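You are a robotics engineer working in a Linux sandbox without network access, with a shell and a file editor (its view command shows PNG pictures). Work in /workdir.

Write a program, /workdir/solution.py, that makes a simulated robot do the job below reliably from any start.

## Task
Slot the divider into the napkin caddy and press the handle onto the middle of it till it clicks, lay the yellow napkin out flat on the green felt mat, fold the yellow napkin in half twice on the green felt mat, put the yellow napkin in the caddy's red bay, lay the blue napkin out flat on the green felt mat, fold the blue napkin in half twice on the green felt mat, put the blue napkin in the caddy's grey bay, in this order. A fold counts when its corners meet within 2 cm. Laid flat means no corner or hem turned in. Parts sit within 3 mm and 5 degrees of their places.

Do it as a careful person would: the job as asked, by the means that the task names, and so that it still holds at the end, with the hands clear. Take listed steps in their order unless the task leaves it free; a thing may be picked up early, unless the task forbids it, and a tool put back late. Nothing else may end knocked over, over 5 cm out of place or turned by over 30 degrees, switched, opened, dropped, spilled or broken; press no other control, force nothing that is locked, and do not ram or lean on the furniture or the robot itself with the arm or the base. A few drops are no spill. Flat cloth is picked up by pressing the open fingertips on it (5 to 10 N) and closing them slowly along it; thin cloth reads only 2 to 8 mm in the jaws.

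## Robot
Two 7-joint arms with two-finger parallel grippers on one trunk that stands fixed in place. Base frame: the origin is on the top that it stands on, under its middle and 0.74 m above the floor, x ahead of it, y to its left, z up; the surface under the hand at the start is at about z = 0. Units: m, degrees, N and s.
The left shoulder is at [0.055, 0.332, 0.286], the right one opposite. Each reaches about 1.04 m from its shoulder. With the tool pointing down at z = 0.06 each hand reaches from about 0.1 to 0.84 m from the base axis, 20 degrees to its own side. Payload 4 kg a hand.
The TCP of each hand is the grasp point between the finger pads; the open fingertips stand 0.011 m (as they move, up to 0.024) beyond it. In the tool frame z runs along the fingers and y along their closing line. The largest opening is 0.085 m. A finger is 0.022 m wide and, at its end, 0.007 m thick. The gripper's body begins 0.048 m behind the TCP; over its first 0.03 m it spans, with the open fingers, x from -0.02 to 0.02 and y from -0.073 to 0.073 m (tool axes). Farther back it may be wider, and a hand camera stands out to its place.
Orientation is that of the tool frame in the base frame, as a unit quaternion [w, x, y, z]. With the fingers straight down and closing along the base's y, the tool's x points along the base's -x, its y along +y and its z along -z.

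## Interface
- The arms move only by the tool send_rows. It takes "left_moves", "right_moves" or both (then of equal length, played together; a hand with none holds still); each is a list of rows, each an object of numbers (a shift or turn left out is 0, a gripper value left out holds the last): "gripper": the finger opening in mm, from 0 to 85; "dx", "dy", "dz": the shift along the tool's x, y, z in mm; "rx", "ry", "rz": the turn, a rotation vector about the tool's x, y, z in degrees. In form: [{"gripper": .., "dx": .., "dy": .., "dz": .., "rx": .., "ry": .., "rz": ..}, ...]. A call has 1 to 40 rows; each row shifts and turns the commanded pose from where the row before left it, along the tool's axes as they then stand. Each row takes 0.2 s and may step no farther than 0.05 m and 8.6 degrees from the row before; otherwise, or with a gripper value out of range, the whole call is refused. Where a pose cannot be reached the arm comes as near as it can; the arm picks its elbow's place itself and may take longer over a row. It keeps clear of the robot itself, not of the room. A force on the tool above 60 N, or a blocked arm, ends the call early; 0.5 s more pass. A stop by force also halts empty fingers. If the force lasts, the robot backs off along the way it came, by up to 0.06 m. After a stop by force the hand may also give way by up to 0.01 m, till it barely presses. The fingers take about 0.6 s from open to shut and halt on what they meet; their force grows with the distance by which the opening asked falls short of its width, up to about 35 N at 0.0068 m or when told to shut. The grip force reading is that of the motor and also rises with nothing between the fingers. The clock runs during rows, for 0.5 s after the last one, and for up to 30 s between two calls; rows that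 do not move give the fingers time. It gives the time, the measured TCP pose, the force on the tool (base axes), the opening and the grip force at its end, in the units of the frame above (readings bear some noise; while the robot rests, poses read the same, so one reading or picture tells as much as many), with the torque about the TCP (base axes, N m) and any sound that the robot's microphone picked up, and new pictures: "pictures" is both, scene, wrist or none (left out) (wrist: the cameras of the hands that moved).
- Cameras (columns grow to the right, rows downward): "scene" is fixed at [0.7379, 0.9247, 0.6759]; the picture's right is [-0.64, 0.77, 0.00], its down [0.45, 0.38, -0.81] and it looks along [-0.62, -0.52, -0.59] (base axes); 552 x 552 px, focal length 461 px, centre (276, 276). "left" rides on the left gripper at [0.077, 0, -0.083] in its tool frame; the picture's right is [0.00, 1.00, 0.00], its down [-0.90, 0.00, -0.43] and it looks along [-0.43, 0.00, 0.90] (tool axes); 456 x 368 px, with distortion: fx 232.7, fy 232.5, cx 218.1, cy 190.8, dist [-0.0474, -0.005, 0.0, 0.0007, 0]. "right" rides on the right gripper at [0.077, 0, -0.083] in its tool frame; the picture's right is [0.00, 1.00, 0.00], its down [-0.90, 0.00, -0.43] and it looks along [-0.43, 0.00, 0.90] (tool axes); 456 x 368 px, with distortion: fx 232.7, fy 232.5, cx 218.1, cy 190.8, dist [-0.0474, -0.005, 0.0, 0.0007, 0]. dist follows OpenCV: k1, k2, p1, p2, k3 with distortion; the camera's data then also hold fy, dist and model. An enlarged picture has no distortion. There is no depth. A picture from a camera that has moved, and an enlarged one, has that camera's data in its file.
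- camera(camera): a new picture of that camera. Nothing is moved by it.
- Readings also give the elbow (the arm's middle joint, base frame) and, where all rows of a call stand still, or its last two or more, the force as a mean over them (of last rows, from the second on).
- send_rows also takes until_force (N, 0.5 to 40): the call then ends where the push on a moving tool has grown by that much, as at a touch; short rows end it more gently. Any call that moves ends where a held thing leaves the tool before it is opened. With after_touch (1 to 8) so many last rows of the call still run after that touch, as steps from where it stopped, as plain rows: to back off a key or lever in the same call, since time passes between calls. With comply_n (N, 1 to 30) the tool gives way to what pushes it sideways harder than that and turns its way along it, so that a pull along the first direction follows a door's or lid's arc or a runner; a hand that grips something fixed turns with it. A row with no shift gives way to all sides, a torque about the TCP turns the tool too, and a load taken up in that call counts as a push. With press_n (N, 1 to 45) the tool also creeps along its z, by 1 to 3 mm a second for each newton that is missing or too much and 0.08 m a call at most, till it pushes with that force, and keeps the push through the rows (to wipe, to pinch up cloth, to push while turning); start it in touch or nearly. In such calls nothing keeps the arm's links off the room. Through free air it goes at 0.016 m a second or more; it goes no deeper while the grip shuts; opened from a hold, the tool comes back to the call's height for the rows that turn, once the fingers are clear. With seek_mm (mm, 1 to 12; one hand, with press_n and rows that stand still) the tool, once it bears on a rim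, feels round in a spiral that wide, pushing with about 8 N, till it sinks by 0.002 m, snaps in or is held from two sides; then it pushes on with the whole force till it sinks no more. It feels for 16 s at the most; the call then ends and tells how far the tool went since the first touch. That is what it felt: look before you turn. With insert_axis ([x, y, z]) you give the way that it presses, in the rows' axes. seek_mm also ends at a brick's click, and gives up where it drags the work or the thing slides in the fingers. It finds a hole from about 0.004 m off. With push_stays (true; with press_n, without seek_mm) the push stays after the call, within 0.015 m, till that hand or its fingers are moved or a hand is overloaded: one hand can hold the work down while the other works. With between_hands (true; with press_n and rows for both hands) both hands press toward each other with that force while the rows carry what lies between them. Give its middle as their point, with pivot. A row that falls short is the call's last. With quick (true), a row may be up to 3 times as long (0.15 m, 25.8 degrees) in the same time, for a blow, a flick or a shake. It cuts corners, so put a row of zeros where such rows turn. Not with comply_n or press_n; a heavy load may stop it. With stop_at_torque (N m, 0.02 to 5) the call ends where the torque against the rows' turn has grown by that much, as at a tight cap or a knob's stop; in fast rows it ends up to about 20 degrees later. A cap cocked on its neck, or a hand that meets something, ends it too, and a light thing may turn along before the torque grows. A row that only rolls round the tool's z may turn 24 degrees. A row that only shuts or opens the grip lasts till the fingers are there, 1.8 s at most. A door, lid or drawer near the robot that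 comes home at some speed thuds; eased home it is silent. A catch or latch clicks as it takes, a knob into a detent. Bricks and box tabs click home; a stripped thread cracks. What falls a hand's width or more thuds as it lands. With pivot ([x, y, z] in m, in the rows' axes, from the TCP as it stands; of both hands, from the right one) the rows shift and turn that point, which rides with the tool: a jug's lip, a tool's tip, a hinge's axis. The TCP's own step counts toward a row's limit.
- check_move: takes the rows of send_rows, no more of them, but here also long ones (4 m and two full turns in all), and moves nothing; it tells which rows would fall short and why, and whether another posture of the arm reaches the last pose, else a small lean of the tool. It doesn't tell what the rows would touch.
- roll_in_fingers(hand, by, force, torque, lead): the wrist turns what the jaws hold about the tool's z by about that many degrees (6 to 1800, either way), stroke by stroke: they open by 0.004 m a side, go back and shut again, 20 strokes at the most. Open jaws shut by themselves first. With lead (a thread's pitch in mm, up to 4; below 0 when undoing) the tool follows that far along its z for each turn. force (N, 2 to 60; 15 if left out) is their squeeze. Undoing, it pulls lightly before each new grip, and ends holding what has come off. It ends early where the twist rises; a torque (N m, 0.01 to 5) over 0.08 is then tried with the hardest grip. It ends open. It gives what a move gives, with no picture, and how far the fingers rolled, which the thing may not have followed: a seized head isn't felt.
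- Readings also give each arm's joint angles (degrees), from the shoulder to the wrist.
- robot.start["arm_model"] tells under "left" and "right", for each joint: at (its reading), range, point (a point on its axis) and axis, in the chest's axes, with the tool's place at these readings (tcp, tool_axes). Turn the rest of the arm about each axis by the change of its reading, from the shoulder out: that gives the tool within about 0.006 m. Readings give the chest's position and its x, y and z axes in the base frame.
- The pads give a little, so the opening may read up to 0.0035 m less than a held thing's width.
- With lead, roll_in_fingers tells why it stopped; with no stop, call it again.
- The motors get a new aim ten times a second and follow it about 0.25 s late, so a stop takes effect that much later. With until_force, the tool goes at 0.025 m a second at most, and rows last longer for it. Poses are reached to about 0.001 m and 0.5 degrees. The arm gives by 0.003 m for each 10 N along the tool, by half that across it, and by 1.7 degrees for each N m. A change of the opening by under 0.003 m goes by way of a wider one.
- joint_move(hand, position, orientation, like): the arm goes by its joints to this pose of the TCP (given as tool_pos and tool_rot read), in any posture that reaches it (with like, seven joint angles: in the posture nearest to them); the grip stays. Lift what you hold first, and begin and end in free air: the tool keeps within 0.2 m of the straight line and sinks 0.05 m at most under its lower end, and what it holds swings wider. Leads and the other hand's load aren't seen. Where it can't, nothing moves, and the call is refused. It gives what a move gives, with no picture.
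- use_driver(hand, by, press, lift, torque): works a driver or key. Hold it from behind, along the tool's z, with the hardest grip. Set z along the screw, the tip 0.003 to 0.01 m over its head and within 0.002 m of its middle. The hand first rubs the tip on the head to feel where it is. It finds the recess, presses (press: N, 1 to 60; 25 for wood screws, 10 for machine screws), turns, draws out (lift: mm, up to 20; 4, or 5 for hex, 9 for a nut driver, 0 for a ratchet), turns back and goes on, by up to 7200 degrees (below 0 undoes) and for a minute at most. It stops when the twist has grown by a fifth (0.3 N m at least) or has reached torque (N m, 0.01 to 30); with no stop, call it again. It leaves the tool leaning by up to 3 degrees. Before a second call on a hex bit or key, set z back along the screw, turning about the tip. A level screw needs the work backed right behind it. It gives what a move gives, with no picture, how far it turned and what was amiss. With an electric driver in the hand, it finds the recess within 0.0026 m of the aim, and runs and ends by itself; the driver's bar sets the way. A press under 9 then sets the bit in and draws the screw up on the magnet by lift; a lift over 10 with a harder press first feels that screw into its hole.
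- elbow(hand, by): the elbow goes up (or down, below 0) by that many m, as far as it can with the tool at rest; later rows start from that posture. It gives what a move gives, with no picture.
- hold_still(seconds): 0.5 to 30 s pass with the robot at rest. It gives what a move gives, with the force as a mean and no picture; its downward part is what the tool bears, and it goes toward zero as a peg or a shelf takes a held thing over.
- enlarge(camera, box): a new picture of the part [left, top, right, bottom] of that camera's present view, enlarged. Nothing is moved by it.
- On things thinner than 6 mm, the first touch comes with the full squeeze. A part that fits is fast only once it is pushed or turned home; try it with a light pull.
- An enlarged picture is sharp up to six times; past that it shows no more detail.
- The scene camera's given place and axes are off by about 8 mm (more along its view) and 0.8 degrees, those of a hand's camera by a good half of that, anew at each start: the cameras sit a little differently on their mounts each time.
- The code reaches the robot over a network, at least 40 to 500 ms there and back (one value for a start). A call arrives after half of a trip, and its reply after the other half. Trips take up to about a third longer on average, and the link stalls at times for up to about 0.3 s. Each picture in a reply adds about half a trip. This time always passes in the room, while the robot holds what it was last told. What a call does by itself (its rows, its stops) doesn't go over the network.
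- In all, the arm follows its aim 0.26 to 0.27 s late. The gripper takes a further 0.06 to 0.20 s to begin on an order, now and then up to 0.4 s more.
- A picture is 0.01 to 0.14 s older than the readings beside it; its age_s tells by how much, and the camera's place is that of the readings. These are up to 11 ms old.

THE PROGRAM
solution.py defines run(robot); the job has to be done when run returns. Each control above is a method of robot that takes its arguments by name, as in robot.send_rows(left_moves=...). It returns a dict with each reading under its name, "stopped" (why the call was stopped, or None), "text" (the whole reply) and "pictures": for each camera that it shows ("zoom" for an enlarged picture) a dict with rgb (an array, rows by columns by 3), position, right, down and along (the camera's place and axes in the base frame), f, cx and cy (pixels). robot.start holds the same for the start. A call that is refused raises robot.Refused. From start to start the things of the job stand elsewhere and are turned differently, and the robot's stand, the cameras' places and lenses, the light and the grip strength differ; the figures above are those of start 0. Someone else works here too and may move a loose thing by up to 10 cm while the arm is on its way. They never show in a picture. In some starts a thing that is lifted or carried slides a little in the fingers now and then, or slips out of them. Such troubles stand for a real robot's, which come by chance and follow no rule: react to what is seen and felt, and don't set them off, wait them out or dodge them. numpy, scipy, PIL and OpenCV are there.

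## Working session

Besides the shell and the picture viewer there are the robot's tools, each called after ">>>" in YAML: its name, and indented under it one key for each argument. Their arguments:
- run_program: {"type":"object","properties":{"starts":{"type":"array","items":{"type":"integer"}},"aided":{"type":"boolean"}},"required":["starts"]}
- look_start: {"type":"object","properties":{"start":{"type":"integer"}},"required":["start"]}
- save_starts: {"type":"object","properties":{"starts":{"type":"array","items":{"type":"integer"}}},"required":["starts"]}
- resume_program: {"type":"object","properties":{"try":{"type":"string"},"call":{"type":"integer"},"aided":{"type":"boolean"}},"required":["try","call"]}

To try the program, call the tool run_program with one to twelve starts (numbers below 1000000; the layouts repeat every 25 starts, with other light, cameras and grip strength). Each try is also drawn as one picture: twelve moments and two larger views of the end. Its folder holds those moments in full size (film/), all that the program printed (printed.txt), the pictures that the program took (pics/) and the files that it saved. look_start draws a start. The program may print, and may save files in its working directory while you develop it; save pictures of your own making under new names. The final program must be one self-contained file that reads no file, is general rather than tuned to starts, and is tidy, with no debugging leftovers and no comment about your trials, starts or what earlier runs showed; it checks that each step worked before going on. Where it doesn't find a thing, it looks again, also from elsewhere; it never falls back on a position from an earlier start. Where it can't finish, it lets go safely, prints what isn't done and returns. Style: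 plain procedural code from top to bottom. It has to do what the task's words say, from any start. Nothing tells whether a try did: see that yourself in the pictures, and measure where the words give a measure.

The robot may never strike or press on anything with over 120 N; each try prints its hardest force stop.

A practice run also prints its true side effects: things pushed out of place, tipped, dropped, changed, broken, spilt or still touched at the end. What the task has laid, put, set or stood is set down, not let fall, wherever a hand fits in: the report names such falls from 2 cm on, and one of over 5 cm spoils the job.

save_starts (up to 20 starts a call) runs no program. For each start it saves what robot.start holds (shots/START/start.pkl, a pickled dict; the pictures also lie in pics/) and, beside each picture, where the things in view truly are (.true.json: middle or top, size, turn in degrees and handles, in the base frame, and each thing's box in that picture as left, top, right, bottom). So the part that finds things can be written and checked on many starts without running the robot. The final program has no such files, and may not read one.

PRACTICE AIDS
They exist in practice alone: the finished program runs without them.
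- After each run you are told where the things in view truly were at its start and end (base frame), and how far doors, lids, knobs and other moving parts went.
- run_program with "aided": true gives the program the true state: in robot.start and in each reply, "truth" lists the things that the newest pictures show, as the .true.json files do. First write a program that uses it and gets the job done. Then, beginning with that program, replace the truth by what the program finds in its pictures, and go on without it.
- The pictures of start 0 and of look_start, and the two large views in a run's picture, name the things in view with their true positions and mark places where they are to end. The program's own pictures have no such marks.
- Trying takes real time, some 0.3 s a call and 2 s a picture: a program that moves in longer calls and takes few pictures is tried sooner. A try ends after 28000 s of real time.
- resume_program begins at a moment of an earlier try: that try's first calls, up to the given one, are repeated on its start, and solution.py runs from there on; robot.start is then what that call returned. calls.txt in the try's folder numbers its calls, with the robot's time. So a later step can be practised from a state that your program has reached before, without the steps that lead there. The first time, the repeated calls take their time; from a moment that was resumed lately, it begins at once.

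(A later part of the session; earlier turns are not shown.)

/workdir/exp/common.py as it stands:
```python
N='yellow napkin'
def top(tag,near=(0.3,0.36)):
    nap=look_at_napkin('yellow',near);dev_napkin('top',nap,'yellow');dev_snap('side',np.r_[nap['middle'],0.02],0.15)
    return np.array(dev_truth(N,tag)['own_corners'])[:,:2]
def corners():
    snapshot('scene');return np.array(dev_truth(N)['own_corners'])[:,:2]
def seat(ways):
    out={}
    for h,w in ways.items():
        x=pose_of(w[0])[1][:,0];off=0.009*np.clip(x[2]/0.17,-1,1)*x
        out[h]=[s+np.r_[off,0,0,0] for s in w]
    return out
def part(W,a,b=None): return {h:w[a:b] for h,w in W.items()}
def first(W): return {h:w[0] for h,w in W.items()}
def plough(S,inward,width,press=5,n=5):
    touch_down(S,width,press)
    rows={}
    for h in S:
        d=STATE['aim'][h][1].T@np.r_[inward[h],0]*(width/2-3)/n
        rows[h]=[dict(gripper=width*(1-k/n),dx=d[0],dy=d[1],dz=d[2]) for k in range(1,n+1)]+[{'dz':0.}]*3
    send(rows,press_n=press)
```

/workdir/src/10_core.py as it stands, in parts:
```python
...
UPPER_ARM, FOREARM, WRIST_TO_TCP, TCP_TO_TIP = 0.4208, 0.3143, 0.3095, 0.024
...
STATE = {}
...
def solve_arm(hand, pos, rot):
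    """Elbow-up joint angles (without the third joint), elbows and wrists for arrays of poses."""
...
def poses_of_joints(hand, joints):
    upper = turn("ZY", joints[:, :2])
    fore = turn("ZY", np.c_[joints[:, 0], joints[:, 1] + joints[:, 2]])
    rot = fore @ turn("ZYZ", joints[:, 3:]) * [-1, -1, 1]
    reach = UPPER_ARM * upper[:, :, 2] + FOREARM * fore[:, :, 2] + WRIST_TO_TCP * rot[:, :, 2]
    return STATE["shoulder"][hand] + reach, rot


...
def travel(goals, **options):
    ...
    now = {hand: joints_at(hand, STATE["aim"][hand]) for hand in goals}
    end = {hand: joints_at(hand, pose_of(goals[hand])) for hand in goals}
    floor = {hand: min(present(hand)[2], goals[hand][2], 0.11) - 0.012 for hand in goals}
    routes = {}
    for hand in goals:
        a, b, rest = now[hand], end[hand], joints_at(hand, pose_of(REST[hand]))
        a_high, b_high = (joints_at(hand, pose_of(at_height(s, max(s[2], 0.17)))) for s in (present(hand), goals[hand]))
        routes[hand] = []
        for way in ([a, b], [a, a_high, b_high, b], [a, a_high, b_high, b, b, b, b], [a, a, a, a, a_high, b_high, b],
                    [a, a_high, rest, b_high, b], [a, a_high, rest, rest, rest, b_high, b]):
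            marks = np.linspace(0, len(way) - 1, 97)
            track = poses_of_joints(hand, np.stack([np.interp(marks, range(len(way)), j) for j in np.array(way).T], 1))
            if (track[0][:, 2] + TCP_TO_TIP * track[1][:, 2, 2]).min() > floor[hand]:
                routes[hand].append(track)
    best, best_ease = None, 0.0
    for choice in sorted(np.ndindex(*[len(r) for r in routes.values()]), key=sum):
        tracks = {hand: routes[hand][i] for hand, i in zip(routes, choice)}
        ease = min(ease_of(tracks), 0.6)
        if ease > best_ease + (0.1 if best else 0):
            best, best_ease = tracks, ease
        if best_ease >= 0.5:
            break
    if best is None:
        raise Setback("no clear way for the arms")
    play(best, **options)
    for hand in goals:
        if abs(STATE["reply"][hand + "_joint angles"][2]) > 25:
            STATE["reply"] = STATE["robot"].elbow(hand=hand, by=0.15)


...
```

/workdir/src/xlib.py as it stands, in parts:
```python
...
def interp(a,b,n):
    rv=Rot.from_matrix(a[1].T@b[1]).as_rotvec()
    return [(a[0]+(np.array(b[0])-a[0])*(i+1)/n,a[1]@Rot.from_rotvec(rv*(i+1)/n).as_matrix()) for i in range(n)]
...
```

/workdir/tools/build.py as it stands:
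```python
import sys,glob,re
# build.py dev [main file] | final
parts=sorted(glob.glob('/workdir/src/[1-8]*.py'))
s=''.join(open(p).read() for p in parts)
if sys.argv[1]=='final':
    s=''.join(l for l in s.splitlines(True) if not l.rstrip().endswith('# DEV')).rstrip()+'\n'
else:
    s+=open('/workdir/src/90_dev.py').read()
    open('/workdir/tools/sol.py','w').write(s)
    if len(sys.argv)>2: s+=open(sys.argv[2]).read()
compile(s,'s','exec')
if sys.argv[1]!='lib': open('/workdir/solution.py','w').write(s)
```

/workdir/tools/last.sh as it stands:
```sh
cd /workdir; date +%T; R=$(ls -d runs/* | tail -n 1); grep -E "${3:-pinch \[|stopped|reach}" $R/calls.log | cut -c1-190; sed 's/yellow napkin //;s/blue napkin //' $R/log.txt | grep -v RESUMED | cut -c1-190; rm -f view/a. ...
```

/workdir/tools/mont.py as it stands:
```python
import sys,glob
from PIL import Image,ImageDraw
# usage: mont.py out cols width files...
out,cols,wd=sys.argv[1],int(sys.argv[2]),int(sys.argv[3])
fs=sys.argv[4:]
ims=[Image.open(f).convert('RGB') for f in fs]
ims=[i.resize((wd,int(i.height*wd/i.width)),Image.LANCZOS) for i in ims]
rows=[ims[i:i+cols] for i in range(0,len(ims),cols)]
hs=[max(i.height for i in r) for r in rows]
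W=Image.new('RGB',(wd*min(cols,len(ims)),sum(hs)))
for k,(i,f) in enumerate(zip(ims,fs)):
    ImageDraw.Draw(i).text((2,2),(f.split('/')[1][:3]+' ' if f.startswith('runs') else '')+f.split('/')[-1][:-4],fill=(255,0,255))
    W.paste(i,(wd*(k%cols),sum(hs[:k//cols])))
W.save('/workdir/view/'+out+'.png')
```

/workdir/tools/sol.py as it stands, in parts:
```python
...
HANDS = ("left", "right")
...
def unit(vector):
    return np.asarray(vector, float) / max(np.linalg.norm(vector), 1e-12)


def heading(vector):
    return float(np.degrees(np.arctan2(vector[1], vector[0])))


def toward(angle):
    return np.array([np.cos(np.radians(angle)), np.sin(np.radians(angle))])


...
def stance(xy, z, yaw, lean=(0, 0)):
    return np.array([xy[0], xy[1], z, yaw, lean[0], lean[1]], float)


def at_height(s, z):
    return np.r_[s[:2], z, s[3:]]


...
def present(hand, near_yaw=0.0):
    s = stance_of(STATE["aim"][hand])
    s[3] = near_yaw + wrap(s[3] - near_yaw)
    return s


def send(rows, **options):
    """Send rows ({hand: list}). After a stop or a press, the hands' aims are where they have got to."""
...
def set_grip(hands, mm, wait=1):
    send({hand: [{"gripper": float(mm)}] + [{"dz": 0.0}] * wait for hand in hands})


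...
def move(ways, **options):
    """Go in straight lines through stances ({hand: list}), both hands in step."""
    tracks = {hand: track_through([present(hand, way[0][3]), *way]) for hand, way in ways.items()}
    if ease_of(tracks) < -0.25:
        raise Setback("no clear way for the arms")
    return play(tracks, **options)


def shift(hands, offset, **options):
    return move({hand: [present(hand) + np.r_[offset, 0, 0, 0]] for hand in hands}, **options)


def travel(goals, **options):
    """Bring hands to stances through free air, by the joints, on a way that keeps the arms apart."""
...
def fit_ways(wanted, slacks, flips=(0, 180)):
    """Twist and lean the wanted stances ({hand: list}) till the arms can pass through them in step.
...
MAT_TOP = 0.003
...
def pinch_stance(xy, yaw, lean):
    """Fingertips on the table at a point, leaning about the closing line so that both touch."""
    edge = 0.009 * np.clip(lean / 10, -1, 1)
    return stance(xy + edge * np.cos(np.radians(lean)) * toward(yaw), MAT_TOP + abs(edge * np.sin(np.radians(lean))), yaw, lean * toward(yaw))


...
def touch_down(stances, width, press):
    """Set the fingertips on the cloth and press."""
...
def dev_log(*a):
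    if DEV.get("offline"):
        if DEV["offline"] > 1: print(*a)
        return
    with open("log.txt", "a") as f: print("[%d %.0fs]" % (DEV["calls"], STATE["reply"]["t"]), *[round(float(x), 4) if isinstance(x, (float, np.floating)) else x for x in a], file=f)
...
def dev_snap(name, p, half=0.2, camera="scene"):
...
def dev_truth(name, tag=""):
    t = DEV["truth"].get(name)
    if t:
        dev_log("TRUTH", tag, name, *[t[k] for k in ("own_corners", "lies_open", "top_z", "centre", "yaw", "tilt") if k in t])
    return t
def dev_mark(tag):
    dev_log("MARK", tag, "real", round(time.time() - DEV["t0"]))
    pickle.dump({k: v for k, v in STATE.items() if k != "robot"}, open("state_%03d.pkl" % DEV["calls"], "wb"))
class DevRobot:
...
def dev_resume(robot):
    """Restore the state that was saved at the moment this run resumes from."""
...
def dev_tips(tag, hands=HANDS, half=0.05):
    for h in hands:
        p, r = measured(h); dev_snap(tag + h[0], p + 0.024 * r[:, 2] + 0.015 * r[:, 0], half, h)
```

```bash
cd /workdir && python3 - <<'E'
p='src/10_core.py';s=open(p).read()
old=s[s.index("        for way in ([a, b], [a, a_high"):s.index("    best, best_ease = None, 0.0")]
new='''        for way in ([a, b], [a, a_high, b_high, b], [a, rest, rest, b]):
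            for timing in ((0, 1), (0, 0.55), (0.45, 1)):
                marks = np.interp(np.linspace(0, 1, 97), timing, (0, len(way) - 1))
                track = poses_of_joints(hand, np.stack([np.interp(marks, range(len(way)), j) for j in np.array(way).T], 1))
                if (track[0][:, 2] + TCP_TO_TIP * track[1][:, 2, 2]).min() > floor[hand]:
                    routes[hand].append(track)
'''
s=s.replace(old,new)
s=s.replace('''        if abs(STATE["reply"][hand + "_joint angles"][2]) > 25:''','''        if np.linalg.norm(STATE["reply"][hand + "_elbow"] - solve_arm(hand, *best[hand])[1][-1]) > 0.11:''')
open(p,'w').write(s)
E
cat > tools/b.sh <<'E'
cd /workdir; cat exp/common.py exp/$1.py > /tmp/main.py; python3 tools/build.py dev /tmp/main.py && [ -n "$2" ] && python3 -u tools/dry.py $2 v > /tmp/dry.txt 2>&1; [ -n "$2" ] && (grep -q "dry ok" /tmp/dry.txt && tail -n 1 /tmp/dry.txt || (grep ease /tmp/dry.txt | tail -n 2; grep -v "  ease" /tmp/dry.txt | grep -v "\^\^\|~~" | tail -n 7 | cut -c1-200))
E
sed -i '1,/^def run/{/^def run/!d}' exp/e8.py; bash tools/b.sh e8 runs/012_start7/state_079.pkl
```

```text
dry ok 38 s /tmp/tmpf7vyq13t
```

>>> resume_program:
  try: "012_start7"
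  call: 79
  aided: true

```text
start 7: the program ran to its end; ended at 321 s after 23 calls; force stops 0; side effects: none; picture: runs/021_start7/film.png
truly, at the start (base frame, m): napkin caddy middle [0.258, 0.663, 0.02], turned 94.0 degrees; caddy divider middle [0.173, 0.658, 0.044], turned 94.0 degrees; caddy handle middle [0.348, 0.669, 0.017], turned 104.0 degrees; yellow napkin middle [0.366, 0.165, 0.017], its own corners [[0.359, 0.057, 0.001], [0.417, 0.141, 0.001], [0.299, 0.26, 0.006], [0.309, 0.14, 0.001]], 32% lying open; green felt mat top [0.25, 0.375, 0.003], turned 90.0 degrees; caddy's red bay top [0.349, 0.669, 0.006], turned 94.0 degrees; blue napkin middle [0.119, 0.102, 0.016], its own corners [[0.093, 0.046, 0.001], [0.04, 0.152, 0.012], [0.089, 0.209, 0.004], [0.217, 0.113, 0.001]], 36% lying open; caddy's grey bay top [0.168, 0.658, 0.006], turned 94.0 degrees; teal sock middle [0.27, -0.11, 0.004], its own corners (two of the hem, then the upper outer ends) [[0.413, -0.142, 0.005], [0.276, -0.044, 0.005], [0.119, -0.122, 0.006], [0.147, -0.172, 0.007]], the middle of its top edge [0.299, -0.114, 0.001], 100% lying open; teal sock middle [0.27, -0.215, 0.004], its own corners (two of the hem, then the upper outer ends) [[0.413, -0.247, 0.005], [0.276, -0.149, 0.005], [0.119, -0.227, 0.006], [0.147, -0.277, 0.007]], the middle of its top edge [0.299, -0.219, 0.001], 100% lying open
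truly, at the end (base frame, m): napkin caddy middle [0.258, 0.663, 0.02], turned 94.0 degrees; caddy divider middle [0.173, 0.658, 0.044], turned 94.0 degrees; caddy handle middle [0.348, 0.669, 0.017], turned 104.0 degrees; yellow napkin middle [0.29, 0.299, 0.005], its own corners [[0.42, 0.223, 0.006], [0.419, 0.225, 0.004], [0.144, 0.252, 0.004], [0.146, 0.259, 0.006]], 51% lying open; green felt mat top [0.25, 0.375, 0.003], turned 90.0 degrees; caddy's red bay top [0.349, 0.669, 0.006], turned 94.0 degrees; blue napkin middle [0.119, 0.102, 0.016], its own corners [[0.093, 0.046, 0.001], [0.04, 0.152, 0.012], [0.088, 0.208, 0.004], [0.217, 0.113, 0.001]], 36% lying open; teal sock middle [0.27, -0.11, 0.004], its own corners (two of the hem, then the upper outer ends) [[0.413, -0.142, 0.005], [0.276, -0.044, 0.005], [0.119, -0.122, 0.006], [0.147, -0.172, 0.007]], the middle of its top edge [0.299, -0.114, 0.001], 100% lying open; teal sock middle [0.27, -0.215, 0.004], its own corners (two of the hem, then the upper outer ends) [[0.413, -0.247, 0.005], [0.276, -0.149, 0.005], [0.119, -0.227, 0.006], [0.147, -0.277, 0.007]], the middle of its top edge [0.299, -0.219, 0.001], 100% lying open
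```

```bash
bash /workdir/tools/last.sh 4 380
```

```text
15:18:12
91 290.7 pinch [3] {'press_n': 6} L 295.0,480.1,29.1 w2.1 F-0.7,-1.0,5.8 j32/-9 R 280.0,249.1,28.5 w1.6 F-0.1,0.3,6.1 j58/21  
99 319.0 top>look_at_napkin>travel [] {'hand': 'left', 'by': 0.15} L 355.4,359.4,358.1 w84.9 F-0.9,0.1,0.2 j12/-53  {'left hand out of reach, approached as far as the arm can': 'row 1'}
[80 261s] TRUTH  [[0.433, 0.494, 0.004], [0.188, 0.479, 0.01], [0.149, 0.241, 0.021], [0.407, 0.225, 0.004]] 0.9 0.021 [0.294, 0.364, 0.006]
[86 274s] TRUTH  [[0.43, 0.498, 0.004], [0.161, 0.502, 0.012], [0.15, 0.238, 0.023], [0.407, 0.225, 0.004]] 0.96 0.023 [0.288, 0.369, 0.005]
[86 274s] 4.7138 {'left': [array([ 0.2941,  0.4785,  0.0036, 86.3772, -0.3791, -5.988 ]), array([ 0.294 ,  0.4765,  0.1406, 86.3772,  0.    ,  0.    ]), array([ 0.3746,  0.3243,  0.1406, 43.
[93 297s] TRUTH hang [[0.433, 0.171, 0.009], [0.421, 0.179, 0.011], [0.159, 0.146, 0.017], [0.163, 0.148, 0.011]] 0.1 0.142 [0.296, 0.166, 0.068]
[102 319s] TRUTH fold1 [[0.42, 0.223, 0.006], [0.419, 0.225, 0.004], [0.144, 0.252, 0.004], [0.146, 0.259, 0.006]] 0.51 0.021 [0.29, 0.299, 0.005]
[102 319s] MARK fold1 real 159
```

View /workdir/view/a.png

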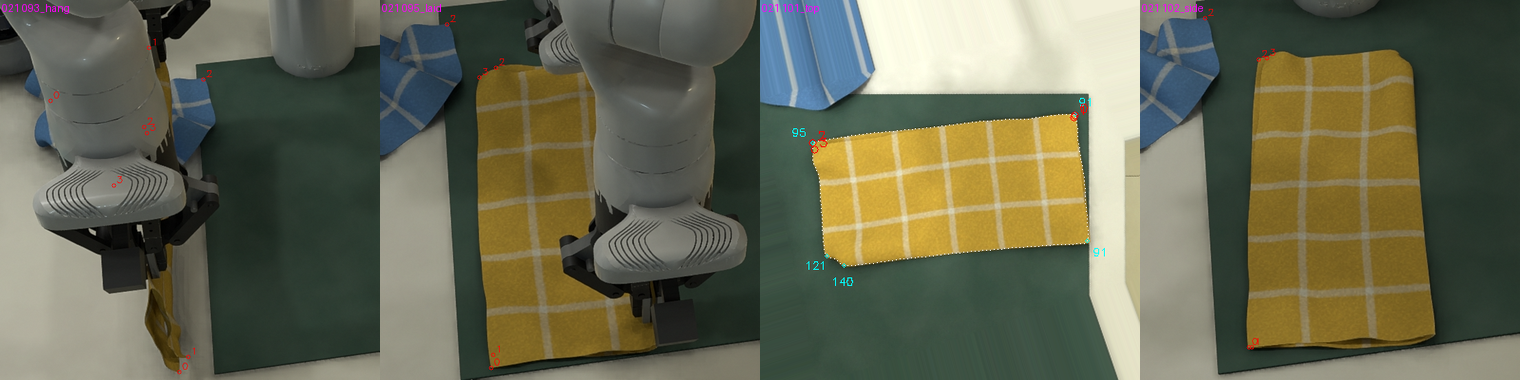

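```bash
cd /workdir && cat > exp/e9.py <<'E'
def run(robot):
    robot=DevRobot(robot);dev_resume(robot)
    C=corners();n=(C[1]+C[2])/2;u=unit(C[1]-C[2]);v=np.array([-u[1],u[0]]);y0=heading(v)
    s=pinch_stance(n+0.11*v,y0,-10)
    travel({'left':at_height(s,0.06)},grip=80);touch_down({'left':s+[0,0,-0.008,0,0,0]},80,2.5)
    move({'left':[present('left')+np.r_[0.007*v,0,0,0,0]]},step=0.003,press_n=2.5,settle=1);shift(['left'],(0,0,0.05))
    C=corners();n=(C[1]+C[2])/2
    a,b=n+0.128*v,n+0.005*v;c=(a+b)/2;half=np.linalg.norm(a-b)/2
    g=np.array([0.3,0.33]);d=np.array([-1.,0]);W={}
    for h,k in (('left',1),('right',-1)):
        S=lambda mid,z,y,r=half-0.001: stance(mid+k*r*toward(y),z,y,(-15 if k>0 else 25)*toward(y))
        W[h]=[S(c,MAT_TOP,y0,half),S(c,0.14,y0),S(g-0.05*d,0.14,90),S(g-0.13*d,0.125,90),S(g-0.07*d,0.107,90),S(g-0.02*d,0.082,90),S(g+0.02*d,0.047,90),S(g+0.045*d,0.018,90)]
    cost,W=fit_ways(W,[(0,4,0),(10,8,15),(10,8,20),(10,8,20),(10,8,20),(10,8,20),(8,8,15),(5,8,10)]);W=seat(W);dev_log(cost,first(W))
    travel({h:at_height(W[h][0],0.06) for h in HANDS},grip=56)
    touch_down(first(W),56,6);dev_tips('touch')
    send({h:[{'gripper':28.},{'gripper':0.},{'dz':0.}] for h in HANDS},press_n=6);dev_tips('shut',half=0.09);dev_truth(N,'shut')
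    move(part(W,1,4),step=0.02);dev_snap('hang',[0.43,0.33,0.08],0.12);dev_truth(N,'hang')
    move(part(W,4),step=0.015);dev_snap('laid',[0.3,0.33,0.03],0.12)
    set_grip(HANDS,28);move({h:[W[h][-1]+np.r_[0.03*d,0,0,0,0],W[h][-1]+np.r_[0.03*d,0.05,0,0,0]] for h in HANDS},step=0.012)
    C=top('fold2',g);dev_mark('fold2')
E
bash tools/b.sh e9 runs/021_start7/state_102.pkl
```

```text
IndexError: list index out of range
```

>>> resume_program:
  try: "021_start7"
  call: 102
  aided: true

```text
start 7: the program ran to its end; ended at 381 s after 28 calls; force stops 0; side effects: none; picture: runs/022_start7/film.png
truly, at the start (base frame, m): napkin caddy middle [0.258, 0.663, 0.02], turned 94.0 degrees; caddy divider middle [0.173, 0.658, 0.044], turned 94.0 degrees; caddy handle middle [0.348, 0.669, 0.017], turned 104.0 degrees; yellow napkin middle [0.366, 0.165, 0.017], its own corners [[0.359, 0.057, 0.001], [0.417, 0.141, 0.001], [0.299, 0.26, 0.006], [0.309, 0.14, 0.001]], 32% lying open; green felt mat top [0.25, 0.375, 0.003], turned 90.0 degrees; caddy's red bay top [0.349, 0.669, 0.006], turned 94.0 degrees; blue napkin middle [0.119, 0.102, 0.016], its own corners [[0.093, 0.046, 0.001], [0.04, 0.152, 0.012], [0.089, 0.209, 0.004], [0.217, 0.113, 0.001]], 36% lying open; caddy's grey bay top [0.168, 0.658, 0.006], turned 94.0 degrees; teal sock middle [0.27, -0.11, 0.004], its own corners (two of the hem, then the upper outer ends) [[0.413, -0.142, 0.005], [0.276, -0.044, 0.005], [0.119, -0.122, 0.006], [0.147, -0.172, 0.007]], the middle of its top edge [0.299, -0.114, 0.001], 100% lying open; teal sock middle [0.27, -0.215, 0.004], its own corners (two of the hem, then the upper outer ends) [[0.413, -0.247, 0.005], [0.276, -0.149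, 0.005], [0.119, -0.227, 0.006], [0.147, -0.277, 0.007]], the middle of its top edge [0.299, -0.219, 0.001], 100% lying open
truly, at the end (base frame, m): napkin caddy middle [0.258, 0.663, 0.02], turned 94.0 degrees; caddy divider middle [0.173, 0.658, 0.044], turned 94.0 degrees; caddy handle middle [0.348, 0.669, 0.017], turned 104.0 degrees; yellow napkin middle [0.317, 0.329, 0.019], its own corners [[0.362, 0.256, 0.008], [0.375, 0.31, 0.004], [0.28, 0.335, 0.004], [0.348, 0.267, 0.013]], 25% lying open; green felt mat top [0.25, 0.375, 0.003], turned 90.0 degrees; caddy's red bay top [0.349, 0.669, 0.006], turned 94.0 degrees; blue napkin middle [0.119, 0.102, 0.016], its own corners [[0.093, 0.046, 0.001], [0.04, 0.152, 0.012], [0.088, 0.208, 0.004], [0.217, 0.113, 0.001]], 36% lying open; teal sock middle [0.27, -0.11, 0.004], its own corners (two of the hem, then the upper outer ends) [[0.413, -0.142, 0.005], [0.276, -0.044, 0.005], [0.119, -0.122, 0.006], [0.147, -0.172, 0.007]], the middle of its top edge [0.299, -0.114, 0.001], 100% lying open; teal sock middle [0.27, -0.215, 0.004], its own corners (two of the hem, then the upper outer ends) [[0.413, -0.247, 0.005], [0.276, -0.149, 0.005], [0.119, -0.227, 0.006], [0.147, -0.277, 0.007]], the middle of its top edge [0.299, -0.219, 0.001], 100% lying open
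```

```bash
bash /workdir/tools/last.sh 4 380 "press_n': 6|stopped|reach"
```

```text
15:25:38
114 348.2 touch_down [3] {'press_n': 6} L 294.3,364.5,26.2 w56.0 F0.7,0.1,0.9 j34/-12 R 281.9,244.6,27.3 w56.5 F-0.3,-1.9,4.8 j48/4  
115 349.7 touch_down [3] {'press_n': 6} L 294.5,364.2,25.9 w56.2 F0.7,0.4,5.4 j34/-12 R 282.0,244.7,27.3 w56.5 F-0.7,-2.3,5.0 j48/4  
118 358.2  [3] {'press_n': 6} L 293.8,364.9,30.2 w0.6 F-2.3,1.0,6.0 j34/-12 R 284.1,245.8,31.2 w4.7 F1.4,0.3,6.1 j47/4  
[103 321s] TRUTH  [[0.42, 0.223, 0.006], [0.419, 0.225, 0.004], [0.144, 0.252, 0.004], [0.146, 0.259, 0.006]] 0.51 0.021 [0.29, 0.299, 0.005]
[111 340s] TRUTH  [[0.418, 0.224, 0.006], [0.419, 0.225, 0.004], [0.144, 0.252, 0.004], [0.147, 0.26, 0.007]] 0.51 0.022 [0.29, 0.3, 0.005]
[111 340s] 1.8251 {'left': array([  0.2932,   0.3573,   0.0056,  84.3926,  -1.622 , -16.5206]), 'right': array([ 0.2828,  0.2517,  0.0066, 84.3926,  2.2865, 23.288 ])}
[120 358s] TRUTH shut [[0.396, 0.222, 0.009], [0.411, 0.232, 0.004], [0.152, 0.267, 0.004], [0.166, 0.272, 0.005]] 0.45 0.025 [0.293, 0.304, 0.006]
[122 364s] TRUTH hang [[0.412, 0.265, 0.005], [0.371, 0.307, 0.004], [0.289, 0.325, 0.004], [0.385, 0.278, 0.009]] 0.2 0.138 [0.392, 0.335, 0.053]
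[130 379s] TRUTH fold2 [[0.362, 0.256, 0.008], [0.375, 0.31, 0.004], [0.28, 0.335, 0.004], [0.348, 0.267, 0.013]] 0.25 0.048 [0.317, 0.329, 0.019]
[130 379s] MARK fold2 real 362
```

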